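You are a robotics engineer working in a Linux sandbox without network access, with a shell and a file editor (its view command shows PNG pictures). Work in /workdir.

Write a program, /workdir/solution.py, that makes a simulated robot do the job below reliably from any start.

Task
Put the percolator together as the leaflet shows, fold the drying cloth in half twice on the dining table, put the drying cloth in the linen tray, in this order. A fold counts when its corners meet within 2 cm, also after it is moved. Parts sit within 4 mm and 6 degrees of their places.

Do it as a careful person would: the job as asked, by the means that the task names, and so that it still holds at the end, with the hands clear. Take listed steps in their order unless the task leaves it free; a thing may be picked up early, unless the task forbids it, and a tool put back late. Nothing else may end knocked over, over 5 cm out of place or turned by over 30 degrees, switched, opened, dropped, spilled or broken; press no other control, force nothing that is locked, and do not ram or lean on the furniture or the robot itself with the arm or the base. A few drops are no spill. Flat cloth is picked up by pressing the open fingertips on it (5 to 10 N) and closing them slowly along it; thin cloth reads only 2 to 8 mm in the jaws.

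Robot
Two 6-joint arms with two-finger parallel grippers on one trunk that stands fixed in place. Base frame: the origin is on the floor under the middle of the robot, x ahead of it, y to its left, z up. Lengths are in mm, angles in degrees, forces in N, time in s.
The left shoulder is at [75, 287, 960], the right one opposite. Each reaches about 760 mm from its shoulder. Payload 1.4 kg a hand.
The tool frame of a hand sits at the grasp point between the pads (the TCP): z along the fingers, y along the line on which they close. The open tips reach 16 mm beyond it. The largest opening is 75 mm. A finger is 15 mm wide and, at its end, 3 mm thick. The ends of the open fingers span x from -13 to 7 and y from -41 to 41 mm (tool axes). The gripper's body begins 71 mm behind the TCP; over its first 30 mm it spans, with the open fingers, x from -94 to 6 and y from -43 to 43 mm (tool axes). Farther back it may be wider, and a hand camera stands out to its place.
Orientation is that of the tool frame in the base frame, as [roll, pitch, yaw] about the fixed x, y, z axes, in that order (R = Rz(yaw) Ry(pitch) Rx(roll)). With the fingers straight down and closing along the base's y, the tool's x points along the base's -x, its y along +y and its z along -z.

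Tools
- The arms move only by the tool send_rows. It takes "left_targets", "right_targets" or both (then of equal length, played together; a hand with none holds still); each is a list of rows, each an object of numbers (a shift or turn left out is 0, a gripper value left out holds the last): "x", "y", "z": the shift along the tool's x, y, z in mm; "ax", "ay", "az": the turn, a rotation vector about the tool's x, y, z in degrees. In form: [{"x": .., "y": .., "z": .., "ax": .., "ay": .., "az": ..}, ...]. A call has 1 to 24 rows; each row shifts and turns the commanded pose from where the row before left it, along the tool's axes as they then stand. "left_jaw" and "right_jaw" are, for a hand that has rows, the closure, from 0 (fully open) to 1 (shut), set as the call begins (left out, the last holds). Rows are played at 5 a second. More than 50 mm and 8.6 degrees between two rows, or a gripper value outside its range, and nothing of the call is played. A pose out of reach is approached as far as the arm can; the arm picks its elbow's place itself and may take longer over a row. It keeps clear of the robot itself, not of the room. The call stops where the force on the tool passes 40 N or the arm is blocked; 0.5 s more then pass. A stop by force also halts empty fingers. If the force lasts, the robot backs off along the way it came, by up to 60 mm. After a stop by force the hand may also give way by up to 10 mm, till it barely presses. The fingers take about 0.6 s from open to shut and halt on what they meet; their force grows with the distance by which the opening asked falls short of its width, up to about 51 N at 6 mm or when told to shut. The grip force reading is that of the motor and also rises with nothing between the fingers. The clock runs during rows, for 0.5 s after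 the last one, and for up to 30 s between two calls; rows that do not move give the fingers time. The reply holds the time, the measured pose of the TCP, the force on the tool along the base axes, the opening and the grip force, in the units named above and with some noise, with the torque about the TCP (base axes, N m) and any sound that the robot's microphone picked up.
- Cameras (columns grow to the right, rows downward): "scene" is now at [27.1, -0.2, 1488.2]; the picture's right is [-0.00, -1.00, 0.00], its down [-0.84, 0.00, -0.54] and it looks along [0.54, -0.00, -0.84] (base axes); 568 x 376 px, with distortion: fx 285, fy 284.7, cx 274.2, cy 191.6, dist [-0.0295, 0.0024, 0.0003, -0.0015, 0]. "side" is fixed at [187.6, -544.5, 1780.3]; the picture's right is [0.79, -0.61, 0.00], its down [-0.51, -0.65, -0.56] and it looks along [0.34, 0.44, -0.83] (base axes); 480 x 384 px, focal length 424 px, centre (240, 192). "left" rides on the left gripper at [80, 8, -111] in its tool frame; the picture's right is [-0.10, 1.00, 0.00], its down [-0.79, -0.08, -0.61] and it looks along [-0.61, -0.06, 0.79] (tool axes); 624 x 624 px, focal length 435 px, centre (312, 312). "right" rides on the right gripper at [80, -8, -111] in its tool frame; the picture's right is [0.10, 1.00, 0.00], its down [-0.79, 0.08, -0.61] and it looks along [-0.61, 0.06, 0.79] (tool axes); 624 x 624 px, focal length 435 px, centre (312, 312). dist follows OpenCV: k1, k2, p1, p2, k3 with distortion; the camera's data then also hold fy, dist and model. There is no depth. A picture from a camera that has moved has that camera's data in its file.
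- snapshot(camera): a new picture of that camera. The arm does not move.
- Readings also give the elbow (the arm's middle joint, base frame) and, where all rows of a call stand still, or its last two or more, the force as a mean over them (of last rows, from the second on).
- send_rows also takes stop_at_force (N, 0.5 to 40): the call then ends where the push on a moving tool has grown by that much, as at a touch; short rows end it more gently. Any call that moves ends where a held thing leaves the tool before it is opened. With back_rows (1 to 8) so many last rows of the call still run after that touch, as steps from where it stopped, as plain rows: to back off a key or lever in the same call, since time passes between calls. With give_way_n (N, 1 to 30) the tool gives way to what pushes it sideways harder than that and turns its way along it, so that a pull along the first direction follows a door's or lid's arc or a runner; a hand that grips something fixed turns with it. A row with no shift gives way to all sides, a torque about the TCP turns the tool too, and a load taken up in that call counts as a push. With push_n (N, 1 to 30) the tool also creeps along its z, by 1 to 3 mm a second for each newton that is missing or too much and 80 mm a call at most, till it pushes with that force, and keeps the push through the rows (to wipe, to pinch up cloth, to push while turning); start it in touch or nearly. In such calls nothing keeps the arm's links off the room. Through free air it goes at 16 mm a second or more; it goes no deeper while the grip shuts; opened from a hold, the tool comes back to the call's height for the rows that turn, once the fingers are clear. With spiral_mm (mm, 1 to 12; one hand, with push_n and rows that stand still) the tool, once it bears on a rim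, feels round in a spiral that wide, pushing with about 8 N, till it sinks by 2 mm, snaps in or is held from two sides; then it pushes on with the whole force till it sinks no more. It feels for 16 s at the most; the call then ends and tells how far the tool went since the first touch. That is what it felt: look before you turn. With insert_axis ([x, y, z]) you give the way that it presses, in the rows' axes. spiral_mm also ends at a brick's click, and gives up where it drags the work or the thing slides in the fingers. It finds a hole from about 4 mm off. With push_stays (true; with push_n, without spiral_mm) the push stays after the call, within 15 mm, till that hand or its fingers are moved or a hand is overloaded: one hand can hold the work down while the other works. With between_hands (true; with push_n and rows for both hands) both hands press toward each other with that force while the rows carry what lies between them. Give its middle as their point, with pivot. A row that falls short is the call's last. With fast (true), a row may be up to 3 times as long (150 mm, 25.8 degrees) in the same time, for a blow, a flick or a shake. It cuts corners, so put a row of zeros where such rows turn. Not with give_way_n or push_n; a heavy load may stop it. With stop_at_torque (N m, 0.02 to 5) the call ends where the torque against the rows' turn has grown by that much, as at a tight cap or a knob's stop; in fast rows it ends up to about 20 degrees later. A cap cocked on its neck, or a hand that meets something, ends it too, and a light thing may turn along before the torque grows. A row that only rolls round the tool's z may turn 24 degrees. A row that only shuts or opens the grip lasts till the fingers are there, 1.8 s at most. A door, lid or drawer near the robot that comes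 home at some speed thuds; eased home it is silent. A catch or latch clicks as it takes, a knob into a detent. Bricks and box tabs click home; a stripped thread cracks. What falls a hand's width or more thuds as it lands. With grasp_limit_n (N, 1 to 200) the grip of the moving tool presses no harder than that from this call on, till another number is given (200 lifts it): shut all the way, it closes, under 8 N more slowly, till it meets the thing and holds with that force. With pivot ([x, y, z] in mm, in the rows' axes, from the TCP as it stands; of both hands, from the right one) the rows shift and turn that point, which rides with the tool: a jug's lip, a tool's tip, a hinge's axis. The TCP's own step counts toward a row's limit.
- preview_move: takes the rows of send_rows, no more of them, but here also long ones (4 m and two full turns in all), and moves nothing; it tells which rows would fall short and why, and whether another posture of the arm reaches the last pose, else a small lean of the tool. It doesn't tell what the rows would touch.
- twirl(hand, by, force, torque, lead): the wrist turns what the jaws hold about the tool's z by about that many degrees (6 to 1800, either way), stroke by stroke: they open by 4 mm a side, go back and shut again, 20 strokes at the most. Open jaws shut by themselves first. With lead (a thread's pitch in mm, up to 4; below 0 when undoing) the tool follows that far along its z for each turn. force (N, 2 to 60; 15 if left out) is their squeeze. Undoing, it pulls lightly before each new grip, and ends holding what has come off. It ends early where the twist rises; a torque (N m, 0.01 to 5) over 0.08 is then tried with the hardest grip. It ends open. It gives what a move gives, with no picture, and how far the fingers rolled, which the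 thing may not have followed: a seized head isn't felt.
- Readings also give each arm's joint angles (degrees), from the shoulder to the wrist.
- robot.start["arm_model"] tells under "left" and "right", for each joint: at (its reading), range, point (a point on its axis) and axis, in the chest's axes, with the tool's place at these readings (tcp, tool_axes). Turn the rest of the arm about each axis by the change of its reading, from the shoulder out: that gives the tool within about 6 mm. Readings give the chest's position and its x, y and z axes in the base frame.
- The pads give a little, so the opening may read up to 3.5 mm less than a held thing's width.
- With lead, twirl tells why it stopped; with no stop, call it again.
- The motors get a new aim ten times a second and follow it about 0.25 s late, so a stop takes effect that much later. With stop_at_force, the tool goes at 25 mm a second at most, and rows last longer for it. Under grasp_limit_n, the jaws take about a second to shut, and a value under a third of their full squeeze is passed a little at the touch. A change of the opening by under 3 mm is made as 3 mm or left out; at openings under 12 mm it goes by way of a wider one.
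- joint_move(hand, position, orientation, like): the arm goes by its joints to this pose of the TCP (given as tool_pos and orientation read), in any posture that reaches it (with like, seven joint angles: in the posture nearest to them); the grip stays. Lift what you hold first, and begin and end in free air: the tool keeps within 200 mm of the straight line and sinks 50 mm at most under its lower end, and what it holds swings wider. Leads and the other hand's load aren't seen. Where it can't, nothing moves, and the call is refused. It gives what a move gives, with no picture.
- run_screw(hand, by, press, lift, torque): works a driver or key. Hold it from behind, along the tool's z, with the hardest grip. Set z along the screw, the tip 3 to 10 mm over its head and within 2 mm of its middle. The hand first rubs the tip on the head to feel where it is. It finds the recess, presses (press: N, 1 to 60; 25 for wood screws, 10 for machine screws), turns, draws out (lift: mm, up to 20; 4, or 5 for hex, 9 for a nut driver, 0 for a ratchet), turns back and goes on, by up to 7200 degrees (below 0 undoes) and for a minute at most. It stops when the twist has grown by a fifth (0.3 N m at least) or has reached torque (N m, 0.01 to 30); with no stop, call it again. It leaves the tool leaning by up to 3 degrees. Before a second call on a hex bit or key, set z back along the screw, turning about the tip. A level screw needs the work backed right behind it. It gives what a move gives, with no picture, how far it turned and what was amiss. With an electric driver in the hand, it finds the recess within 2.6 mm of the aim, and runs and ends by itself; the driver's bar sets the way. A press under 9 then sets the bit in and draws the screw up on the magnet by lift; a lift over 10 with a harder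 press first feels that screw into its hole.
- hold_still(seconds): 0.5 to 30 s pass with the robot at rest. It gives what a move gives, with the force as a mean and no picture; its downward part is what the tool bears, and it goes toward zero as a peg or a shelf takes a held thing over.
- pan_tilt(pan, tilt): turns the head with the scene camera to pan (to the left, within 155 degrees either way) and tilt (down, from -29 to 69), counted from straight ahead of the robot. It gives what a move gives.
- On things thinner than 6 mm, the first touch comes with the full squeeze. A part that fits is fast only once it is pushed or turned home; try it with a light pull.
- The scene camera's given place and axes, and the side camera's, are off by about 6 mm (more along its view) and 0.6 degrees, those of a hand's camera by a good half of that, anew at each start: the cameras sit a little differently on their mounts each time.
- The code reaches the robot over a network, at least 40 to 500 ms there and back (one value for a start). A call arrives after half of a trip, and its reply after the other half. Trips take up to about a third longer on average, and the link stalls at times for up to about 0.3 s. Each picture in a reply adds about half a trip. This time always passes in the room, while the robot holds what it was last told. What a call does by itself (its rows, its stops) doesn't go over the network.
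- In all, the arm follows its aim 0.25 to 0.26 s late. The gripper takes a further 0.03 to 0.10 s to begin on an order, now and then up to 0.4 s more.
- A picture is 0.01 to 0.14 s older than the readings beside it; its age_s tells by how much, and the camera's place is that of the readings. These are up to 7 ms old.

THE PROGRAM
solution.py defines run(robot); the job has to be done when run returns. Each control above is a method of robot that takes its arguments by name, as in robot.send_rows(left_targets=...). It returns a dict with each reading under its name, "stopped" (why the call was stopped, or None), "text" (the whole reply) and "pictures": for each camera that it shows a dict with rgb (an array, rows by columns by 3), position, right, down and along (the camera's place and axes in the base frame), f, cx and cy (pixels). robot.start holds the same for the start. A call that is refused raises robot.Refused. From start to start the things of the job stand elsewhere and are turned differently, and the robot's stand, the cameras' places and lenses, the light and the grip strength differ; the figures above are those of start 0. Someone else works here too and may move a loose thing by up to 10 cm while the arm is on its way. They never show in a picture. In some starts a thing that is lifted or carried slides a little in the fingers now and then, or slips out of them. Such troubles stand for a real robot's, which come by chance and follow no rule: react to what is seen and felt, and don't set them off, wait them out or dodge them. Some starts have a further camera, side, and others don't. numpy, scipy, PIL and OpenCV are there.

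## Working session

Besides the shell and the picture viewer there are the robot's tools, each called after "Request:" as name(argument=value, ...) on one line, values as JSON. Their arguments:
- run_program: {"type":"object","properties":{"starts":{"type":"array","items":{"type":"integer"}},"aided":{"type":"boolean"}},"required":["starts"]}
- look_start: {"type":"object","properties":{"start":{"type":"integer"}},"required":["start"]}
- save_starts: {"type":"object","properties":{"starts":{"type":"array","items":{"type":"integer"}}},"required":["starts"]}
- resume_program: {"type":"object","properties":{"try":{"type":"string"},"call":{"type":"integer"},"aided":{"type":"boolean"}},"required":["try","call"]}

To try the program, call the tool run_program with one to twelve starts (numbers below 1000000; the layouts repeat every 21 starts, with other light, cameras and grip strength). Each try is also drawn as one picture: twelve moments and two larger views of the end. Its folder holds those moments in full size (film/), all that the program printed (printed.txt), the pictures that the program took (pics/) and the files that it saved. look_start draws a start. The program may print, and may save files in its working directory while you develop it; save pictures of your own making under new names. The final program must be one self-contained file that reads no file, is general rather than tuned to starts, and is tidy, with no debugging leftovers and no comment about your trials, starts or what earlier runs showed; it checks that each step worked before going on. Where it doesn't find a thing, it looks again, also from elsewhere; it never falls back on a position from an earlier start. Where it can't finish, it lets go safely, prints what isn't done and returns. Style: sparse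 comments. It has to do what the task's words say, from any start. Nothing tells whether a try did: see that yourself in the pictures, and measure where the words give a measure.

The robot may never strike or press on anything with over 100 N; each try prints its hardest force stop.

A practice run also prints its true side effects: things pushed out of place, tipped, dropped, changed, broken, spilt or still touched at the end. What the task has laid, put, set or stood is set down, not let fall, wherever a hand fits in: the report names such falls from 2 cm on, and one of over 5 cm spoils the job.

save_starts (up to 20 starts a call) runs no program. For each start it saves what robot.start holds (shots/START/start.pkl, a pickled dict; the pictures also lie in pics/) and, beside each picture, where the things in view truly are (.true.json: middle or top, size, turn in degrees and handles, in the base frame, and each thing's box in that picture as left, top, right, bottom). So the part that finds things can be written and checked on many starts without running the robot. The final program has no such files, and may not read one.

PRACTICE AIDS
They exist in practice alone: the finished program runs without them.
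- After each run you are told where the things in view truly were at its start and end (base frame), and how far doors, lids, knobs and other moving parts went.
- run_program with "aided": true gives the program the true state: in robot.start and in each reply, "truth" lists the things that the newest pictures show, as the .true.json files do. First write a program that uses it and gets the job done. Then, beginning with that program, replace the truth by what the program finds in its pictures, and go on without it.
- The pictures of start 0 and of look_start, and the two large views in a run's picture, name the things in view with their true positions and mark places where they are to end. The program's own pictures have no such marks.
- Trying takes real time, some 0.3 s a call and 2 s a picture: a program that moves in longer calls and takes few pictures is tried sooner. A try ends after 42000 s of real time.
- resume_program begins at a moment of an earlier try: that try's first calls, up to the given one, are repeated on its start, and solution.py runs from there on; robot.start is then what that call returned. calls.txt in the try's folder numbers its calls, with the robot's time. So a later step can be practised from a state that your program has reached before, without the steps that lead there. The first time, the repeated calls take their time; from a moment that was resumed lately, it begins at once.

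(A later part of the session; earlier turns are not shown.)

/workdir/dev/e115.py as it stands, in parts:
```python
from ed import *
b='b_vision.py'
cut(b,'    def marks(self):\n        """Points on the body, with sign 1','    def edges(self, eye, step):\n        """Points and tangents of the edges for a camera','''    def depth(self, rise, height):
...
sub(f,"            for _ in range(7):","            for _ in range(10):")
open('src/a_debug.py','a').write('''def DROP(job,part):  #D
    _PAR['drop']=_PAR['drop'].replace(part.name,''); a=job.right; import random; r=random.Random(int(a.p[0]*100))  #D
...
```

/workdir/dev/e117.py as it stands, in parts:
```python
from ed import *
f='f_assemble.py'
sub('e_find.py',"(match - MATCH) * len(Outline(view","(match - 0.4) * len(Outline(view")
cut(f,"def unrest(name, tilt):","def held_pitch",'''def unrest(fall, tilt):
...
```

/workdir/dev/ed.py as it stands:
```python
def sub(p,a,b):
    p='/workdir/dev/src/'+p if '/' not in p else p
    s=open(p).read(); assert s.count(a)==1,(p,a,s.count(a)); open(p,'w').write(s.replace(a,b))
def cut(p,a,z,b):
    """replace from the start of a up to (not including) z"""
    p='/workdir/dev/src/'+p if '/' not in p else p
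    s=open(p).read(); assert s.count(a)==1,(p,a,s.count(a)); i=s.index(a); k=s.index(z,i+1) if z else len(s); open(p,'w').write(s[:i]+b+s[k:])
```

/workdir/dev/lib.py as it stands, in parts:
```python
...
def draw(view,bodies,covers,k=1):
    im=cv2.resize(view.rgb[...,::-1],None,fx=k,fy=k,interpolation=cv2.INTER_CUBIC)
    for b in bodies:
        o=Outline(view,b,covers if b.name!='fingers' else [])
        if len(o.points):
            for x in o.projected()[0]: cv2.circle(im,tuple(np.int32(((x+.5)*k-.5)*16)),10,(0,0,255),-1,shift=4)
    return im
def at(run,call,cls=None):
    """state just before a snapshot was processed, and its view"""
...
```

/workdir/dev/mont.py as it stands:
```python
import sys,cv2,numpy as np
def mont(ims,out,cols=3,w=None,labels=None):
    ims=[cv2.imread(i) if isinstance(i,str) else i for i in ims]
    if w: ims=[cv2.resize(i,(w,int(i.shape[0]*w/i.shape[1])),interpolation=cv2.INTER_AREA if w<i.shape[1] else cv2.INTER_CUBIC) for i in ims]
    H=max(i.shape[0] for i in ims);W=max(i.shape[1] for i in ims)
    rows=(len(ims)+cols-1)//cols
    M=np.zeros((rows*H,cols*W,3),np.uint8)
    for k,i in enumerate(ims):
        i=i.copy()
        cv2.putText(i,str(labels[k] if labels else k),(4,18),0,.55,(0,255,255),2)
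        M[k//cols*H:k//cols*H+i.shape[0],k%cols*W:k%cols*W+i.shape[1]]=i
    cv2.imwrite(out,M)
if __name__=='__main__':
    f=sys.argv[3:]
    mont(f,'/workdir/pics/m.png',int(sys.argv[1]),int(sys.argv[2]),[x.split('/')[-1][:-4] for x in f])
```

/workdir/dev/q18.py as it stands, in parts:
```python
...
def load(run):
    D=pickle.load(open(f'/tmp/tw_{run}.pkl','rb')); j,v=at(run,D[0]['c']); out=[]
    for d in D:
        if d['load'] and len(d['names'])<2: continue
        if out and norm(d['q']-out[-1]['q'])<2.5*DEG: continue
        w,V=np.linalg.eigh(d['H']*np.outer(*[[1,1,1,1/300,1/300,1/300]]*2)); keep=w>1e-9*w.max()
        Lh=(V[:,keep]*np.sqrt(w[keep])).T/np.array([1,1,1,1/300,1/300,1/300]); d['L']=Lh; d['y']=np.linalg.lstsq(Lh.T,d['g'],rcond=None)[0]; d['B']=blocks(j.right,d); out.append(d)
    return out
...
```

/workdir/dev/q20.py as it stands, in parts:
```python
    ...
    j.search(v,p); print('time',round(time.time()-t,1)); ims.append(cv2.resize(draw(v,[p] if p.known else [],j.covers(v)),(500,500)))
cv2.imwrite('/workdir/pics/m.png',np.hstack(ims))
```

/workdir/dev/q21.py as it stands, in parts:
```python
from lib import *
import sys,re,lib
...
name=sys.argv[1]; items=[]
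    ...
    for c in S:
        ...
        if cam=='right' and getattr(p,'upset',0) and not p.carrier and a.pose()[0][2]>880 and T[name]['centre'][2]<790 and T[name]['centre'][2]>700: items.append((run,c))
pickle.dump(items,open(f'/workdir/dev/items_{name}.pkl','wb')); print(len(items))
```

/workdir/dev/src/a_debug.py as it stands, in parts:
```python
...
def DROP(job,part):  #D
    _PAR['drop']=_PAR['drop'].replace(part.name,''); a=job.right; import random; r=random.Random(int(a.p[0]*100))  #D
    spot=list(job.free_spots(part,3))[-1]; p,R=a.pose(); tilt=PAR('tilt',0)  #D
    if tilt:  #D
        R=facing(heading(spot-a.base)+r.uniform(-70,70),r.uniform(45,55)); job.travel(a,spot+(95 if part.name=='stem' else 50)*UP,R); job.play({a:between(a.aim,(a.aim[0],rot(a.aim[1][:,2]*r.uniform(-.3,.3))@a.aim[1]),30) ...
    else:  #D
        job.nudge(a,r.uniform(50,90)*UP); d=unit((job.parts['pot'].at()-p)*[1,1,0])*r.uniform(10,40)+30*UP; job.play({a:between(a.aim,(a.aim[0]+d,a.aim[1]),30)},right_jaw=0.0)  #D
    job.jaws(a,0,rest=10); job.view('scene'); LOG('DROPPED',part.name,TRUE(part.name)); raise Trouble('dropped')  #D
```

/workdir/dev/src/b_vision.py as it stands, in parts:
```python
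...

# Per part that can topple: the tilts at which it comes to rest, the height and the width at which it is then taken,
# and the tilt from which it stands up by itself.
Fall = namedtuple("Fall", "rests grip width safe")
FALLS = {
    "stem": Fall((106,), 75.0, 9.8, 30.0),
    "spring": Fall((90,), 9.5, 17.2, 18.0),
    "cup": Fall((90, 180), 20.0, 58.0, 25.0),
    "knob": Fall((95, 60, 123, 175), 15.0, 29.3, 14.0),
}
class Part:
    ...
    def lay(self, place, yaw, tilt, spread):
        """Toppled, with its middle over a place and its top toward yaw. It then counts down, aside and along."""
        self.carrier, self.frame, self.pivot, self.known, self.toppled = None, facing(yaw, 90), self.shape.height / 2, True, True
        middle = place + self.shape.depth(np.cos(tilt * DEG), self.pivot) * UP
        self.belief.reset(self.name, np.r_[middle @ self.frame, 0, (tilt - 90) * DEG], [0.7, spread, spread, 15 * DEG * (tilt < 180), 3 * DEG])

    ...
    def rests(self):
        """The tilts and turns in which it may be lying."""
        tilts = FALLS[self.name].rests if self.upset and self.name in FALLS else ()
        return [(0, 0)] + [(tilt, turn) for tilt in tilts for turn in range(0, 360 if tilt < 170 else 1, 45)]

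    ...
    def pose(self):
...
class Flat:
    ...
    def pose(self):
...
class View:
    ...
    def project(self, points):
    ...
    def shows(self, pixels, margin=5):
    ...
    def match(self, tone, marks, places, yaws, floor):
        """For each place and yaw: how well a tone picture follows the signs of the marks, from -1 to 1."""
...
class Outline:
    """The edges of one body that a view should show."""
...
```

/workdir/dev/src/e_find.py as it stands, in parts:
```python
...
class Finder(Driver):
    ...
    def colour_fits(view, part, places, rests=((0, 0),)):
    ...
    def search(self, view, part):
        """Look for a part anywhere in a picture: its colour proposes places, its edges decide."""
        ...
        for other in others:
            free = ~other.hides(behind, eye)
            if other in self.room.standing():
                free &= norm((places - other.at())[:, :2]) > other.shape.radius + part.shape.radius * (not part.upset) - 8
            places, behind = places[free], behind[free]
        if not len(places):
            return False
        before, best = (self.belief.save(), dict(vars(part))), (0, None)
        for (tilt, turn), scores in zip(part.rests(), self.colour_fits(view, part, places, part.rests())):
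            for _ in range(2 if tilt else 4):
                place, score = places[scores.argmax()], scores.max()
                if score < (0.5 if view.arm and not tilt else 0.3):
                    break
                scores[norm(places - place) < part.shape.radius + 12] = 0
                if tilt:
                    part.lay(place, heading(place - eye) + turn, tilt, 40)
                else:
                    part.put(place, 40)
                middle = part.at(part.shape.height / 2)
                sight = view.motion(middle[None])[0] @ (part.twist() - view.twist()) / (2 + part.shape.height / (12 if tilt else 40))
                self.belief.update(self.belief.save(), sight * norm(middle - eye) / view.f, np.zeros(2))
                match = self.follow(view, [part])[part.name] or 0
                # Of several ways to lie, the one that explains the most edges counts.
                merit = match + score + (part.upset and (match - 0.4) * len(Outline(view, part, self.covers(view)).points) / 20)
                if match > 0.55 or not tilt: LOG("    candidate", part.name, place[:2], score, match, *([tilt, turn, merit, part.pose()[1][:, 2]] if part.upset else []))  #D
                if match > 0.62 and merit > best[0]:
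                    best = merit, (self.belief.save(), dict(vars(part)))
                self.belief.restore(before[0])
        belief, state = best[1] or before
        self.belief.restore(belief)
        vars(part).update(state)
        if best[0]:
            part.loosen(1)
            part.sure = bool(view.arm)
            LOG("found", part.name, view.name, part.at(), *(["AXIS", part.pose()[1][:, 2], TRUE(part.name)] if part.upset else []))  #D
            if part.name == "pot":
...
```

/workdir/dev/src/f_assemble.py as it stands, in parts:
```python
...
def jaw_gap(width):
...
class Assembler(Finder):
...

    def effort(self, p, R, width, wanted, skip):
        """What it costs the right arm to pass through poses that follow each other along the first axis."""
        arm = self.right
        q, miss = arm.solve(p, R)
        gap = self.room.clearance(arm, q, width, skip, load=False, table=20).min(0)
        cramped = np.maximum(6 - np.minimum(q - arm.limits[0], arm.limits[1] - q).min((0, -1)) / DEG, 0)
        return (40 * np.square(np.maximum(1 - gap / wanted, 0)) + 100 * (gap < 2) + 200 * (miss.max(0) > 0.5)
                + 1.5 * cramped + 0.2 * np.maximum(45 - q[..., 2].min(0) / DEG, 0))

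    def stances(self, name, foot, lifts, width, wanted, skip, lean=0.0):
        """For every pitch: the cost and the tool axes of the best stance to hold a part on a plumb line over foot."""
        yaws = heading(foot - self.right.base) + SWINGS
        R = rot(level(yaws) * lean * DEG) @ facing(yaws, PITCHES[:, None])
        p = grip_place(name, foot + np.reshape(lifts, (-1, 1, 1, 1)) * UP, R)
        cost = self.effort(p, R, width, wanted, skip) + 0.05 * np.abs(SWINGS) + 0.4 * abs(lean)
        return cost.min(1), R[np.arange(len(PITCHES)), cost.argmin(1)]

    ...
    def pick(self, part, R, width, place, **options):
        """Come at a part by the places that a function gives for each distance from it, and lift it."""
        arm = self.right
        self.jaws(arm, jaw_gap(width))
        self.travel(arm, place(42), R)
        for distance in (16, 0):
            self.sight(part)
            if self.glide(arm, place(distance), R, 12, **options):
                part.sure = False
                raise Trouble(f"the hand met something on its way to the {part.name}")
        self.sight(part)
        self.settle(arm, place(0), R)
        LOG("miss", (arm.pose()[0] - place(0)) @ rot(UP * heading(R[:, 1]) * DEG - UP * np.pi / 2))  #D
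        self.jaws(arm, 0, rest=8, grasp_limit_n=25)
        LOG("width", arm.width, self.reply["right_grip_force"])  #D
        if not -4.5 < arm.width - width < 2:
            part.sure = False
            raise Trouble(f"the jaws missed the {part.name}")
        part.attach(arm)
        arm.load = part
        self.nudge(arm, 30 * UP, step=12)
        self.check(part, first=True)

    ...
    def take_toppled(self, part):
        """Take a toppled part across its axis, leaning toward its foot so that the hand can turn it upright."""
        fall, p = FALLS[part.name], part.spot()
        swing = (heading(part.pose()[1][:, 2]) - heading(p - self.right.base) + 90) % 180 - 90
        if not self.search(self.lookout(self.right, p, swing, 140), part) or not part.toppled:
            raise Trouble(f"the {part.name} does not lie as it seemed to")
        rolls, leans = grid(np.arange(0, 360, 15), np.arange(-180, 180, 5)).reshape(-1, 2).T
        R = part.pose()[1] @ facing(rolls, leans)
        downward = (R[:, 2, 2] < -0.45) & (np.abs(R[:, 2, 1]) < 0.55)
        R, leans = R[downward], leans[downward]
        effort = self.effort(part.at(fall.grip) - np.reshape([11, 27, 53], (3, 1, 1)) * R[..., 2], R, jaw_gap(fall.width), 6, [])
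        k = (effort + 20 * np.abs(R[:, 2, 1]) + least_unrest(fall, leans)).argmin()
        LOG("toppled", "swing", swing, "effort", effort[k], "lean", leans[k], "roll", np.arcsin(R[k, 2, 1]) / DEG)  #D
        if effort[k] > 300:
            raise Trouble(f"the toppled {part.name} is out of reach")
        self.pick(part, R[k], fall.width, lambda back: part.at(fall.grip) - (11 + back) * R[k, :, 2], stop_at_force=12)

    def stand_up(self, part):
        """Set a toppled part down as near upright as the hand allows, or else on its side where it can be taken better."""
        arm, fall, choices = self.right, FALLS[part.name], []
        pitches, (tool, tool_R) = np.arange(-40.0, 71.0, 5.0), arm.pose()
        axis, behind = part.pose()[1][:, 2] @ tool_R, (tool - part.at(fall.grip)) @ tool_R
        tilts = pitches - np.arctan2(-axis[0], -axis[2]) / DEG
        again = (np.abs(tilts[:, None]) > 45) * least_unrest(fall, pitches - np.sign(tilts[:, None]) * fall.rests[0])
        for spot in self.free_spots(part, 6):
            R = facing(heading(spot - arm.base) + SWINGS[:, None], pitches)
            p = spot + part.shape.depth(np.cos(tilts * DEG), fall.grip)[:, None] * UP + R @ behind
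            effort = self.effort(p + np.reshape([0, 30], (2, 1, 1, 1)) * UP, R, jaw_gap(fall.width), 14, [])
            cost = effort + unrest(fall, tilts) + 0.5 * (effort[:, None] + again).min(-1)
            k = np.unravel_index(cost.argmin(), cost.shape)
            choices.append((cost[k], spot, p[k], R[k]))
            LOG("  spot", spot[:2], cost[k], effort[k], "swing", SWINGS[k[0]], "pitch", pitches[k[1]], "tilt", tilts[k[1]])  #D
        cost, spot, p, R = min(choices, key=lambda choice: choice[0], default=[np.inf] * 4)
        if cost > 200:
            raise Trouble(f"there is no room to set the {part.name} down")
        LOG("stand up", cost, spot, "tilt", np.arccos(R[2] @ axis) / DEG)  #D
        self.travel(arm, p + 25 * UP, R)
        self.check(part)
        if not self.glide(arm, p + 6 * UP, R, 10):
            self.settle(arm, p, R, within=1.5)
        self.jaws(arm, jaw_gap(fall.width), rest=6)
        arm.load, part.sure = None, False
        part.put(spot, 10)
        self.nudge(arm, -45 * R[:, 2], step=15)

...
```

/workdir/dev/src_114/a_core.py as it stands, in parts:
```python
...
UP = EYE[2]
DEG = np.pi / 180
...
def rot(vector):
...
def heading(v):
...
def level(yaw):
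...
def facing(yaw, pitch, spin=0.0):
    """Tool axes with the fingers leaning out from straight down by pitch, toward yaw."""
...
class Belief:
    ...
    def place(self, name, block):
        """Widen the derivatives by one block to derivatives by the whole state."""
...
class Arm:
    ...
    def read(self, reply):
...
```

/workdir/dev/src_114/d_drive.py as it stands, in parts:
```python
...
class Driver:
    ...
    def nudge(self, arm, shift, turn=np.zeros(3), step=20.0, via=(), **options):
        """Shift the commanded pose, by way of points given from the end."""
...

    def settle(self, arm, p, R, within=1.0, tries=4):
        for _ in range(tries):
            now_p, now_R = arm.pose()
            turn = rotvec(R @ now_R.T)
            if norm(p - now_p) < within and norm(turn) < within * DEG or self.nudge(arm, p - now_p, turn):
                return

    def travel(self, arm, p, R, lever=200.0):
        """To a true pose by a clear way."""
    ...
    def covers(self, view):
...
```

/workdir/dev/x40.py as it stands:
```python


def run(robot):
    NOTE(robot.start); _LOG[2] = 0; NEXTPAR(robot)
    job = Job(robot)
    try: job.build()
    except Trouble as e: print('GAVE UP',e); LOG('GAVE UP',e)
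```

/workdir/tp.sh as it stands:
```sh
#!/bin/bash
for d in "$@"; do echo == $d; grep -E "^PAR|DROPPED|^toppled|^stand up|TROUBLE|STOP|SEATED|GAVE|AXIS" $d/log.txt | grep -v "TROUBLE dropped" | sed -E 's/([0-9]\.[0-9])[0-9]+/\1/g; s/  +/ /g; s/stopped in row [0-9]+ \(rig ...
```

```bash
cd /workdir/dev && cat > e118.py <<'EOF'
from ed import *
f='f_assemble.py'
sub(f,"    def effort(self, p, R, width, wanted, skip):","    def effort(self, p, R, width, wanted, skip=(), table=4):")
sub(f,"load=False, table=20).min(0)","load=False, table=table).min(0)")
sub(f,"self.effort(p, R, width, wanted, skip) +","self.effort(p, R, width, wanted, skip, 20) +")
sub(f,"R, jaw_gap(fall.width), 6, [])","R, jaw_gap(fall.width), 6)")
sub(f,"R, jaw_gap(fall.width), 14, [])","R, jaw_gap(fall.width), 8)")
EOF
python3 e118.py; sed -i 's/=_load(/=lib._load(/' q21.py; python3 q21.py knob 116_start1 116_start3 116_start6; cat > q22.py <<'EOF'
from lib import *
import sys,lib
name=sys.argv[1]; ims=[]
for run,c in pickle.load(open(f'/workdir/dev/items_{name}.pkl','rb')):
    j,v=at(run,c); p=j.parts[name]; C=[]; lib.LOG=lambda *a,**k: C.append(a) if 'cand' in str(a[0]) else 0
    t=j.T[name]; px=v.project(np.array(t['centre'],float))
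    if not v.shows(px,30): continue
    f=j.search(v,p); tilt=np.arccos(p.pose()[1][2,2])/DEG
    up=max([a for a in C if a[5]==0],key=lambda a:a[7],default=None); dn=max([a for a in C if a[5]>0],key=lambda a:a[7],default=None)
    ok=f and abs(tilt-t['tilt'])<15
    print(run[4:],c,'true',t['tilt'],'got',int(tilt) if f else None,'' if ok else 'BAD','up',up and (round(up[4],2),round(up[7],1)),'down',dn and (dn[5],round(dn[4],2),round(dn[7],1)))
    if len(sys.argv)>2:
        a=cv2.getRectSubPix(cv2.resize(v.rgb[...,::-1],None,fx=3,fy=3,interpolation=cv2.INTER_CUBIC),(240,240),tuple(px*3)); b=cv2.getRectSubPix(draw(v,[p],j.covers(v),3),(240,240),tuple(px*3))
        cv2.putText(a,f'{c} {t["tilt"]} {int(tilt)}',(2,14),0,.5,(0,0,255)); ims.append(np.vstack([a,b]))
if ims:
    ims=ims[:16]; ims+=[ims[0]*0]*(-len(ims)%8); cv2.imwrite('/workdir/pics/m.png',np.vstack([np.hstack(ims[k:k+8]) for k in range(0,len(ims),8)]))
EOF
python3 q22.py knob 1
```

```text
30
start1 339 true 92 got 125 BAD up (0.49, 1.6) down (123, 0.8, 3.2)
start1 341 true 92 got 95  up (0.48, 1.6) down (95, 0.84, 3.6)
start1 360 true 92 got 125 BAD up (0.63, 2.2) down (123, 0.83, 3.4)
start1 362 true 92 got 90  up (0.48, 1.6) down (95, 0.96, 4.3)
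start1 382 true 0 got 58 BAD up (0.95, 3.4) down (60, 0.97, 3.6)
start1 384 true 0 got 123 BAD up (0.94, 3.6) down (123, 0.81, 3.8)
start1 406 true 0 got 59 BAD up (0.96, 3.4) down (60, 0.97, 3.6)
start1 408 true 0 got 123 BAD up (0.92, 3.5) down (123, 0.85, 4.0)
start1 430 true 92 got 91  up (0.73, 2.6) down (95, 0.97, 3.8)
start1 432 true 92 got 93  up (0.65, 2.3) down (95, 0.88, 4.0)
start1 451 true 92 got 92  up (0.55, 1.9) down (95, 0.88, 3.5)
start1 453 true 92 got 92  up (0.78, 2.9) down (95, 0.87, 3.9)
start1 475 true 0 got 57 BAD up (0.98, 3.6) down (60, 0.97, 3.6)
start1 477 true 0 got 122 BAD up (0.95, 3.7) down (123, 0.85, 4.0)
start1 496 true 0 got 124 BAD up (0.98, 3.5) down (123, 0.87, 3.7)
start1 498 true 0 got 99 BAD up (0.94, 3.6) down (95, 0.85, 3.8)
start3 294 true 96 got 96  up (0.39, 1.0) down (95, 0.88, 3.3)
start3 296 true 96 got 98  up None down (95, 0.86, 3.3)
start3 318 true 0 got 61 BAD up (0.73, 2.5) down (60, 0.78, 2.7)
start3 320 true 0 got 59 BAD up (0.79, 2.8) down (60, 0.82, 2.9)
start3 331 true 0 got 61 BAD up (0.84, 2.9) down (60, 0.83, 2.9)
start3 333 true 0 got 0  up (0.88, 3.1) down (60, 0.85, 2.9)
start6 328 true 92 got None BAD up (0.54, 1.8) down (123, 0.56, 2.1)
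start6 332 true 92 got 95  up (0.64, 2.2) down (95, 0.7, 2.7)
start6 348 true 92 got 91  up (0.53, 1.7) down (95, 0.98, 3.8)
start6 350 true 92 got 97  up (0.64, 2.2) down (95, 0.91, 4.1)
start6 374 true 0 got 61 BAD up (0.87, 3.0) down (60, 0.84, 3.0)
start6 376 true 0 got 0  up (0.93, 3.5) down (60, 0.84, 3.1)
```

View /workdir/pics/m.png

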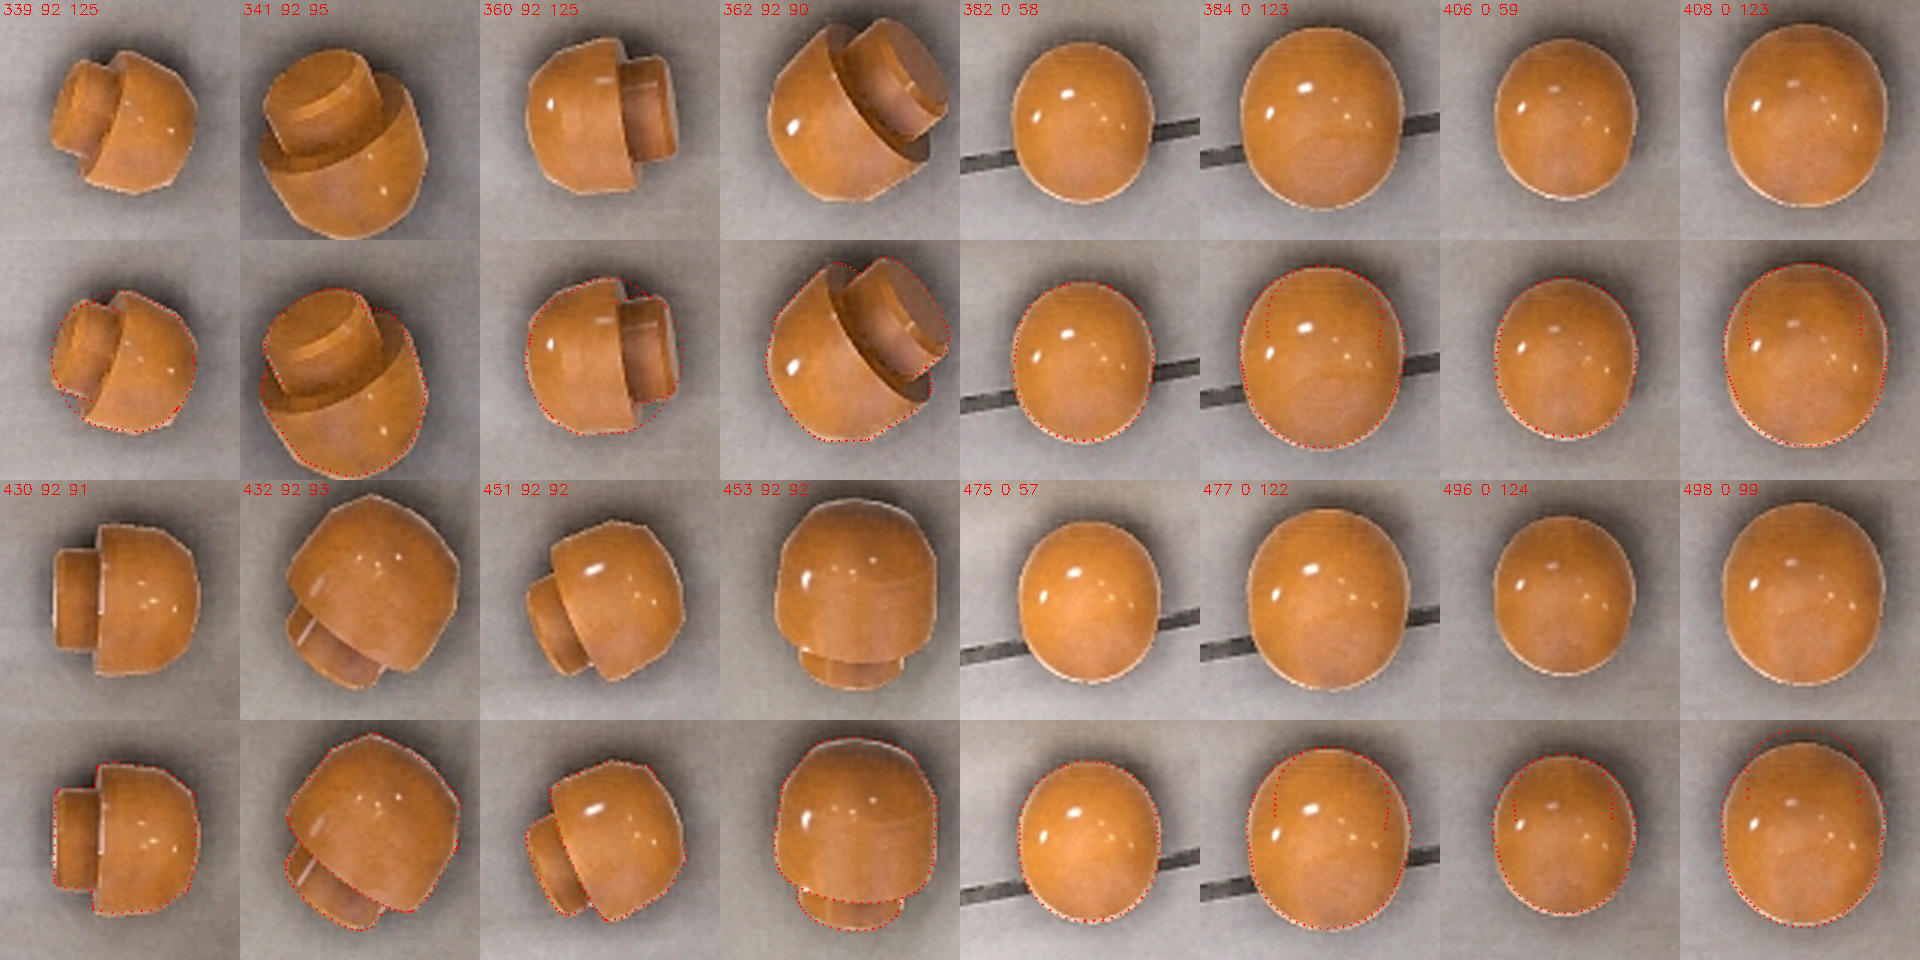

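```bash
cd /workdir/dev && cat > e119.py <<'EOF'
from ed import *
b='b_vision.py'
sub(b,"Fall((95, 60, 123, 175), 15.0","Fall((94, 60, 175), 15.0")
sub(b,"the tilts at which it comes to rest, the height and the width at which it is then taken,\n# and the tilt from which it stands up by itself.","the tilts at which it comes to rest, the likeliest first; the height and the width at\n# which it is then taken; and the tilt from which it stands up by itself.")
sub(b,'''        """The tilts and turns in which it may be lying."""
        tilts = FALLS[self.name].rests if self.upset and self.name in FALLS else ()
        return [(0, 0)] + [(tilt, turn) for tilt in tilts for turn in range(0, 360 if tilt < 170 else 1, 45)]''','''        """The tilts and turns in which it may be resting, each with its rank."""
        tilts = [0, *(FALLS[self.name].rests if self.upset and self.name in FALLS else ())]
        return {(tilt, turn): rank for rank, tilt in enumerate(tilts) for turn in range(0, 360 if 0 < tilt < 170 else 1, 45)}''')
e='e_find.py'
sub(e,"        for (tilt, turn), scores in zip(part.rests(), self.colour_fits(view, part, places, part.rests())):","        rests = part.rests()\n        for (tilt, turn), scores in zip(rests, self.colour_fits(view, part, places, rests)):")
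cut(e,"                # Of several ways to lie","                if match > 0.55",'''                merit = match + score
                if part.upset:
                    edges = len(Outline(view, part, self.covers(view)).points)
                    merit += (match - 0.4) * (2 + edges / 20) - 0.4 * rests[tilt, turn]
''')
EOF
python3 e119.py; python3 q22.py knob | grep -c . ; python3 q22.py knob | grep BAD; python3 q21.py cup 116_start* 2>/dev/null; cd ../runs; python3 ../dev/q21.py cup 114_start135 115_start128 116_start1 116_start3 116_start5 116_start6; cd ../dev; python3 q22.py cup; python3 q21.py spring 116_start1 116_start3 116_start5 116_start6;  python3 q22.py spring
```

```text
28
start6 328 true 92 got None BAD up (0.54, 2.1) down (94, 0.6, 2.1)
start6 348 true 92 got 53 BAD up (0.53, 2.0) down (60, 0.7, 2.4)
14
start135 112 true 90 got 90  up None down (90, 0.76, 7.0)
start135 114 true 90 got 90  up (0.17, -2.8) down (90, 0.91, 10.6)
start135 136 true 0 got 0  up (0.8, 8.4) down None
start128 181 true 90 got 89  up (0.14, -3.3) down (90, 0.84, 5.9)
start128 183 true 90 got 89  up (0.1, -5.1) down (90, 0.78, 6.0)
start128 199 true 90 got 90  up (0.16, -3.1) down (90, 0.8, 5.8)
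start128 201 true 90 got 89  up (0.14, -4.2) down (90, 0.8, 6.5)
start128 224 true 90 got 92  up (0.17, -3.1) down (90, 0.64, 4.9)
start128 226 true 90 got 90  up (0.23, -2.5) down (90, 0.89, 8.0)
start128 252 true 0 got 0  up (0.82, 7.7) down (180, 0.82, 5.0)
start1 189 true 0 got 0  up (0.95, 11.5) down (180, 0.93, 7.6)
start3 147 true 0 got 0  up (0.94, 10.8) down (180, 0.9, 6.9)
start5 166 true 0 got 0  up (0.9, 9.7) down (180, 0.84, 5.8)
start6 212 true 0 got 0  up (0.81, 8.2) down None
8
start1 138 true 1 got 0  up (0.75, 3.1) down (90, 0.73, 2.5)
start3 96 true 0 got 0  up (0.92, 4.0) down (90, 0.79, 2.5)
start5 116 true 0 got 0  up (0.85, 3.7) down (90, 0.75, 2.5)
start6 106 true 90 got 92  up (0.67, 2.8) down (90, 0.94, 3.8)
start6 108 true 90 got 86  up (0.65, 2.4) down (90, 0.98, 3.5)
start6 133 true 90 got 93  up (0.68, 2.8) down (90, 0.85, 3.0)
start6 135 true 90 got 89  up (0.49, 1.8) down (90, 0.9, 3.8)
start6 159 true 179 got 0 BAD up (0.64, 2.4) down (90, 0.61, 1.9)
```

```bash
cd /workdir/dev && python3 - <<'EOF'
from ed import *
sub('b_vision.py',"else 1, 45)}","else 1, 24)}")
sub('b_vision.py',"15 * DEG * (tilt < 180)","10 * DEG * (tilt < 180)")
sub('b_vision.py',"Fall((94, 60, 175), 15.0","Fall((93, 60, 175), 15.0")
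EOF
time python3 q22.py knob | awk '{print $2,$4,$6,$7,$8,$9,$10,$11,$12,$13,$14}' | grep -v " 0 0 " ; python3 q22.py spring | grep -c BAD;  python3 q22.py cup | grep -c BAD; python3 q21.py stem 116_start1 116_start3 116_start5 116_start6; python3 q22.py stem
```

```text
339 92 91 up (0.49, 1.8) down (93, 0.96, 4.4) 
341 92 94 up (0.48, 1.8) down (93, 0.91, 4.5) 
360 92 90 up (0.63, 2.7) down (93, 0.93, 4.4) 
362 92 89 up (0.48, 1.7) down (93, 0.94, 4.8) 
430 92 91 up (0.73, 3.2) down (93, 0.97, 4.5) 
432 92 92 up (0.65, 2.8) down (93, 0.94, 5.0) 
451 92 92 up (0.55, 2.2) down (93, 0.93, 4.4) 
453 92 92 up (0.78, 3.6) down (93, 0.9, 4.6) 
294 96 95 up (0.39, 0.9) down (93, 0.92, 4.2) 
296 96 98 up None down (93, 0.87, 3.9)  
328 92 90 up (0.54, 2.1) down (93, 0.68, 2.8) 
332 92 92 up (0.64, 2.7) down (93, 0.81, 3.7) 
348 92 90 up (0.53, 2.0) down (93, 0.97, 4.5) 
350 92 96 up (0.64, 2.7) down (93, 0.92, 4.8) 
1
1
5
start1 51 true 106 got 106  up None down (106, 0.87, 9.5)
start1 53 true 106 got 106  up None down (106, 0.91, 12.5)
real	0m32.311s
user	0m54.260s
sys	0m0.443s
```

```bash
cd /workdir/dev && python3 q21.py cup 114_start135 115_start128 116_start1 116_start3 116_start5 116_start6; python3 q22.py cup | grep BAD; python3 - <<'EOF'
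from ed import *
sub('a_debug.py',"R=facing(heading(spot-a.base)+r.uniform(-70,70),r.uniform(45,55)); job.travel(a,spot+(95 if part.name=='stem' else 50)*UP,R);","yaw=heading(spot-a.base)+r.uniform(-50,50); R=rot(level(yaw)*r.choice([-1,1])*25*DEG)@facing(yaw,r.uniform(65,75)); job.travel(a,spot+(120 if part.name=='stem' else 95)*UP,R);")
sub('f_assemble.py',"        self.settle(arm, place(0), R)\n","        self.settle(arm, place(0), R, **options)\n")
sub('d_drive.py',"    def settle(self, arm, p, R, within=1.0, tries=4):","    def settle(self, arm, p, R, within=1.0, tries=4, **options):")
sub('d_drive.py',"self.nudge(arm, p - now_p, turn):","self.nudge(arm, p - now_p, turn, **options):")
sub('f_assemble.py',"self.settle(arm, p, R, within=1.5)","self.settle(arm, p, R, within=1.5, stop_at_force=8)")
EOF
python3 build.py x40.py && cd .. && ./par.sh "{'*':[{'drop':'stem spring cup knob','tilt':1}]}"
```

```text
14
start135 114 true 90 got None BAD up (0.17, -2.8) down None
2183 lines
```

Request:
run_program(starts=[0,2,4,11], aided=true)

```text
start 0: the program ran to its end; ended at 101 s after 57 calls; force stops 0; side effects: none; picture: runs/117_start0/film.png
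truly, at the start (base frame, mm): coffee pot middle [544.0, -252.0, 807.0], turned 20.0 degrees; pump stem middle [502.0, -402.0, 815.0], turned -65.0 degrees; copper spring middle [732.0, -223.0, 760.0], turned 150.0 degrees; coffee filter cup middle [314.0, -327.0, 770.0], turned -10.0 degrees; spreader plate middle [393.0, -233.0, 757.0], turned -92.0 degrees; coffee pot lid middle [647.0, -412.0, 773.0], turned -112.0 degrees; amber knob middle [399.0, -338.0, 765.0], turned 63.0 degrees; drying cloth middle [493.0, 45.0, 751.0], its own corners [[339.0, -155.0, 751.0], [619.0, -165.0, 751.0], [641.0, 237.0, 751.0], [359.0, 247.0, 751.0]], 100% lying open; dining table top [571.0, 30.0, 750.0], turned -90.0 degrees; linen tray top [539.0, 421.0, 757.0], turned -98.0 degrees
truly, at the end (base frame, mm): coffee pot middle [548.0, -250.0, 807.0], turned 21.0 degrees; pump stem middle [836.0, -305.0, 815.0], turned -143.0 degrees; copper spring middle [732.0, -223.0, 760.0], turned 150.0 degrees; coffee filter cup middle [314.0, -327.0, 770.0], turned -10.0 degrees; spreader plate middle [393.0, -233.0, 757.0], turned -92.0 degrees; coffee pot lid middle [647.0, -412.0, 773.0], turned -112.0 degrees; amber knob middle [399.0, -338.0, 765.0], turned 63.0 degrees; drying cloth middle [493.0, 45.0, 751.0], its own corners [[339.0, -155.0, 751.0], [619.0, -165.0, 751.0], [641.0, 237.0, 751.0], [359.0, 247.0, 751.0]], 100% lying open; dining table top [571.0, 30.0, 750.0], turned -90.0 degrees; linen tray top [539.0, 421.0, 757.0], turned -98.0 degrees; leaflet middle [771.0, 33.0, 883.0], turned -88.0 degrees; linen tray middle [539.0, 421.0, 765.0], turned -98.0 degrees
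GAVE UP the stem is not in its place

start 2: the program ran to its end; ended at 165 s after 98 calls; force stops 0; side effects: none; picture: runs/117_start2/film.png
truly, at the start (base frame, mm): coffee pot middle [456.0, -267.0, 807.0], turned -1.0 degrees; pump stem middle [338.0, -400.0, 815.0], turned 165.0 degrees; copper spring middle [645.0, -360.0, 760.0], turned 36.0 degrees; coffee filter cup middle [234.0, -426.0, 770.0], turned -76.0 degrees; spreader plate middle [266.0, -219.0, 757.0], turned 1.0 degrees; coffee pot lid middle [470.0, -401.0, 773.0], turned -155.0 degrees; amber knob middle [236.0, -337.0, 765.0], turned 2.0 degrees; drying cloth middle [375.0, 41.0, 751.0], its own corners [[226.0, -164.0, 751.0], [508.0, -166.0, 751.0], [517.0, 237.0, 751.0], [235.0, 239.0, 751.0]], 100% lying open; dining table top [471.0, 30.0, 750.0], turned -90.0 degrees; linen tray top [417.0, 411.0, 757.0], turned -99.0 degrees; leaflet middle [666.0, 38.0, 883.0], turned -87.0 degrees
truly, at the end (base frame, mm): coffee pot middle [456.0, -267.0, 807.0], turned -1.0 degrees; pump stem middle [401.0, -356.0, 825.0], turned 136.0 degrees; copper spring middle [645.0, -360.0, 760.0], turned 36.0 degrees; coffee filter cup middle [234.0, -426.0, 770.0], turned -76.0 degrees; spreader plate middle [266.0, -219.0, 757.0], turned 1.0 degrees; coffee pot lid middle [471.0, -401.0, 773.0], turned -155.0 degrees; amber knob middle [236.0, -337.0, 765.0], turned 2.0 degrees; drying cloth middle [375.0, 41.0, 751.0], its own corners [[226.0, -164.0, 751.0], [508.0, -166.0, 751.0], [517.0, 237.0, 751.0], [235.0, 239.0, 751.0]], 100% lying open; dining table top [471.0, 30.0, 750.0], turned -90.0 degrees; linen tray top [417.0, 411.0, 757.0], turned -99.0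 degrees; leaflet middle [666.0, 38.0, 883.0], turned -87.0 degrees; linen tray middle [417.0, 411.0, 765.0], turned -99.0 degrees
GAVE UP the stem is not in its place

start 4: the program ran to its end; ended at 281 s after 147 calls; force stops 0; side effects: perc stem on the floor; picture: runs/117_start4/film.png
truly, at the start (base frame, mm): coffee pot middle [443.0, -278.0, 807.0], turned 8.0 degrees; pump stem middle [507.0, -398.0, 815.0], turned -179.0 degrees; copper spring middle [290.0, -318.0, 760.0], turned 38.0 degrees; coffee filter cup middle [314.0, -401.0, 770.0], turned -95.0 degrees; spreader plate middle [288.0, -234.0, 757.0], turned 104.0 degrees; coffee pot lid middle [664.0, -326.0, 773.0], turned -96.0 degrees; amber knob middle [641.0, -231.0, 765.0], turned 152.0 degrees; drying cloth middle [458.0, 44.0, 751.0], its own corners [[315.0, -164.0, 751.0], [595.0, -158.0, 751.0], [595.0, 243.0, 751.0], [314.0, 239.0, 751.0]], 100% lying open; dining table top [521.0, 30.0, 750.0], turned -90.0 degrees; linen tray top [436.0, 393.0, 757.0], turned -105.0 degrees; linen tray middle [436.0, 393.0, 765.0], turned -105.0 degrees
truly, at the end (base frame, mm): coffee pot middle [547.0, -299.0, 807.0], turned 1.0 degrees; pump stem middle [706.0, -395.0, 65.0], turned 1.0 degrees; copper spring middle [290.0, -318.0, 760.0], turned 38.0 degrees; coffee filter cup middle [314.0, -401.0, 770.0], turned -95.0 degrees; spreader plate middle [288.0, -234.0, 757.0], turned 104.0 degrees; coffee pot lid middle [664.0, -326.0, 773.0], turned -96.0 degrees; amber knob middle [641.0, -231.0, 765.0], turned 152.0 degrees; drying cloth middle [458.0, 44.0, 751.0], its own corners [[315.0, -164.0, 751.0], [595.0, -158.0, 751.0], [595.0, 243.0, 751.0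], [314.0, 239.0, 751.0]], 100% lying open; dining table top [521.0, 30.0, 750.0], turned -90.0 degrees; linen tray top [436.0, 393.0, 757.0], turned -105.0 degrees; linen tray middle [436.0, 393.0, 765.0], turned -105.0 degrees
GAVE UP the stem is not in its place

start 11: the program ran to its end; ended at 260 s after 115 calls; force stops 0; side effects: none; picture: runs/117_start11/film.png
truly, at the start (base frame, mm): coffee pot middle [409.0, -320.0, 807.0], turned 5.0 degrees; pump stem middle [387.0, -435.0, 815.0], turned -87.0 degrees; copper spring middle [530.0, -322.0, 760.0], turned -108.0 degrees; coffee filter cup middle [260.0, -467.0, 770.0], turned -25.0 degrees; spreader plate middle [255.0, -256.0, 757.0], turned -78.0 degrees; coffee pot lid middle [578.0, -406.0, 773.0], turned -170.0 degrees; amber knob middle [251.0, -361.0, 765.0], turned -64.0 degrees; drying cloth middle [401.0, -11.0, 751.0], its own corners [[270.0, -227.0, 751.0], [551.0, -206.0, 751.0], [525.0, 196.0, 751.0], [245.0, 174.0, 751.0]], 100% lying open; dining table top [471.0, -20.0, 750.0], turned -90.0 degrees; linen tray top [441.0, 362.0, 757.0], turned -91.0 degrees; linen tray middle [441.0, 362.0, 765.0], turned -91.0 degrees
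truly, at the end (base frame, mm): coffee pot middle [409.0, -320.0, 807.0], turned 5.0 degrees; pump stem middle [515.0, -459.0, 825.0], turned -96.0 degrees; copper spring middle [530.0, -322.0, 760.0], turned -108.0 degrees; coffee filter cup middle [260.0, -467.0, 770.0], turned -25.0 degrees; spreader plate middle [255.0, -256.0, 757.0], turned -78.0 degrees; coffee pot lid middle [578.0, -406.0, 773.0], turned -169.0 degrees; amber knob middle [251.0, -361.0, 765.0], turned -64.0 degrees; drying cloth middle [401.0, -11.0, 751.0], its own corners [[270.0, -227.0, 751.0], [551.0, -206.0, 751.0], [525.0, 196.0, 751.0], [245.0, 174.0, 751.0]], 100% lying open; dining table top [471.0, -20.0, 750.0], turned -90.0 degrees; linen tray top [441.0, 362.0, 757.0], turned -91.0 degrees; leaflet middle [654.0, -23.0, 883.0], turned -91.0 degrees; linen tray middle [441.0, 362.0, 765.0], turned -91.0 degrees
GAVE UP the stem is not in its place
```

```bash
cd /workdir && ./tp.sh runs/117_* | uniq -c | cut -c5-130 | awk '!s[substr($0,4,30)]++ || /==/' | head -50
```

```text
  1 == runs/117_start0
  1 PAR 0 {'drop': 'stem spring cup knob', 'tilt': 1}
  1 DROPPED stem [836.0, -305.0, 0.0] tilt 0
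  1 found stem right [ 837.4 -307.4 750. ] AXIS [-0. -0. 1.] [836.0, -305.0, 0.0] tilt 0
  9 TROUBLE the stem is out of reach
  1 GAVE UP the stem is not in its place
  1 == runs/117_start11
  1 PAR 11 {'drop': 'stem spring cup knob', 'tilt': 1}
  1 DROPPED stem [514.0, -458.0, -12.0] tilt 39
  1 found stem right [ 409.4 -346.0 793.9] AXIS [ 0.7 0.5 -0.3] [514.0, -458.0, -12.0] tilt 39
  1 found stem right [ 536.4 -406.1 794.7 ] AXIS [ 0.7 -0.6 -0.3] [514.0, -458.0, -12.0] tilt 39
  1 toppled swing 38.1 effort 10.0 lean 135.0 roll 28.2
  1 TROUBLE the stem is not where it was
  1 found stem scene [ 540.8 -428.7 779.6] AXIS [ 0.1 -0.9 -0.1] [515.0, -459.0, -12.0] tilt 39
  1 found stem right [ 489.4 -329.4 789.7] AXIS [ 0.9 -0.1 -0.2] [515.0, -459.0, -12.0] tilt 39
  1 TROUBLE the stem does not lie as it seemed to
  1 found stem right [ 425.6 -192.3 788.3] AXIS [ 0.2 -0.9 -0.2] [515.0, -459.0, -12.0] tilt 39
  1 toppled swing -6.4 effort 143.4 lean -110.0 roll 2.0
  1 found stem right [ 519.2 -308.1 791.5] AXIS [ 0.9 -0.0 -0.2] [515.0, -459.0, -12.0] tilt 39
  1 == runs/117_start2
  1 PAR 2 {'drop': 'stem spring cup knob', 'tilt': 1}
  1 DROPPED stem [401.0, -356.0, -7.0] tilt 38
  1 found stem right [ 521.2 -206.5 792.4] AXIS [ 0.8 0.3 -0.3 ] [401.0, -356.0, -7.0] tilt 38
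  1 found stem right [ 513. -440.3 787.7] AXIS [ 0.1 -0.9 -0.2] [401.0, -356.0, -7.0] tilt 38
  1 toppled swing 9.6 effort 3.1 lean 80.0 roll 26.4
  1 found stem scene [ 501.2 -300.4 792.3] AXIS [-0.9 0.2 -0.3 ] [401.0, -356.0, -7.0] tilt 38
  1 found stem right [ 476.3 -184.8 788.1] AXIS [ 0.1 0.9 -0.2] [401.0, -356.0, -7.0] tilt 38
  1 == runs/117_start4
  1 PAR 4 {'drop': 'stem spring cup knob', 'tilt': 1}
  1 DROPPED stem [706.0, -395.0, -750.0] tilt 0
  1 TROUBLE the stem was not found
  1 found stem right [ 626.3 -275.3 789.9] AXIS [ 0.9 0.3 -0.2] [706.0, -395.0, -750.0] tilt 0
  1 found stem right [ 634.8 -454.1 780.4] AXIS [ 0.0 0.9 -0.1] [706.0, -395.0, -750.0] tilt 0
  1 toppled swing 15.2 effort 0.9 lean -90.0 roll 14.4
  1 found stem right [ 625.2 -272.7 789.5] AXIS [ 0.9 0.3 -0.2] [706.0, -395.0, -750.0] tilt 0
  1 found stem right [ 650.6 -422.5 783.4] AXIS [ 0.3 0.9 -0.1] [706.0, -395.0, -750.0] tilt 0
  1 toppled swing 14.5 effort 169.4 lean -110.0 roll 28.2
  1 found stem right [ 721.3 -257.5 789.1] AXIS [-0.6 -0.7 -0.2] [706.0, -395.0, -750.0] tilt 0
  1 found stem right [ 612.8 -186.5 790.3] AXIS [ 0.8 0.4 -0.2] [706.0, -395.0, -750.0] tilt 0
  1 toppled swing 52.1 effort 215.2 lean 50.0 roll -1.0
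  1 found stem right [ 673.6 -401.6 785.0] AXIS [ 0.7 -0.6 -0.1] [706.0, -395.0, -750.0] tilt 0
```

```bash
cd /workdir && for r in runs/117_start{2,4,11} runs/116_start1; do echo == $r; awk '/candidate stem/{ gsub(/\[|\]/,""); if($9+0>m && $6+0>0.62){m=$9+0; l=$5" "$6" "$7" "$9}} /^found stem/{ if(m>0) printf "%s %s | ", $3, l; m=0}' $r/log.txt | cut -c1-700; echo; done; cd dev; python3 - <<'EOF'
from lib import *
import re
ims=[]
for run in('117_start2','117_start11','117_start4'):
    L=open(f'/workdir/runs/{run}/log.txt').read().splitlines(); n=0
    for i,l in enumerate(L):
        if l.startswith('found stem right') and 'AXIS' in l and re.match(r'  v(\d+)',L[i+1]) and n<3:
            n+=1; ims.append(f'/workdir/runs/{run}/v{int(re.match(r"  v(\d+)",L[i+1])[1]):03d}.jpg')
mont(ims[:8],'/workdir/pics/m.png',4,480)
EOF
```

```text
== runs/117_start2
right 0.55 0.66 106 2.12 | right 0.3 0.63 106 1.65 | scene 0.55 0.75 106 2.19 | right 0.49 0.86 106 3.05 | 

== runs/117_start4
right 0.33 0.86 106 2.6 | right 0.31 0.63 106 1.31 | right 0.36 0.76 106 2.09 | right 0.4 0.73 106 1.76 | right 0.39 0.84 106 2.23 | right 0.33 0.69 106 2.75 | 

== runs/117_start11
right 0.49 0.67 106 3.27 | right 0.32 0.86 106 3.0 | scene 0.58 0.84 106 3.5 | right 0.44 0.86 106 2.47 | right 0.45 0.82 106 1.91 | right 0.35 0.75 106 1.75 | 

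== runs/116_start1
scene 0.62 0.83 106 3.32 | right 0.61 0.87 106 8.99 | right 0.6 0.91 106 11.8 | right 0.8 0.97 0 11.17 | 
```

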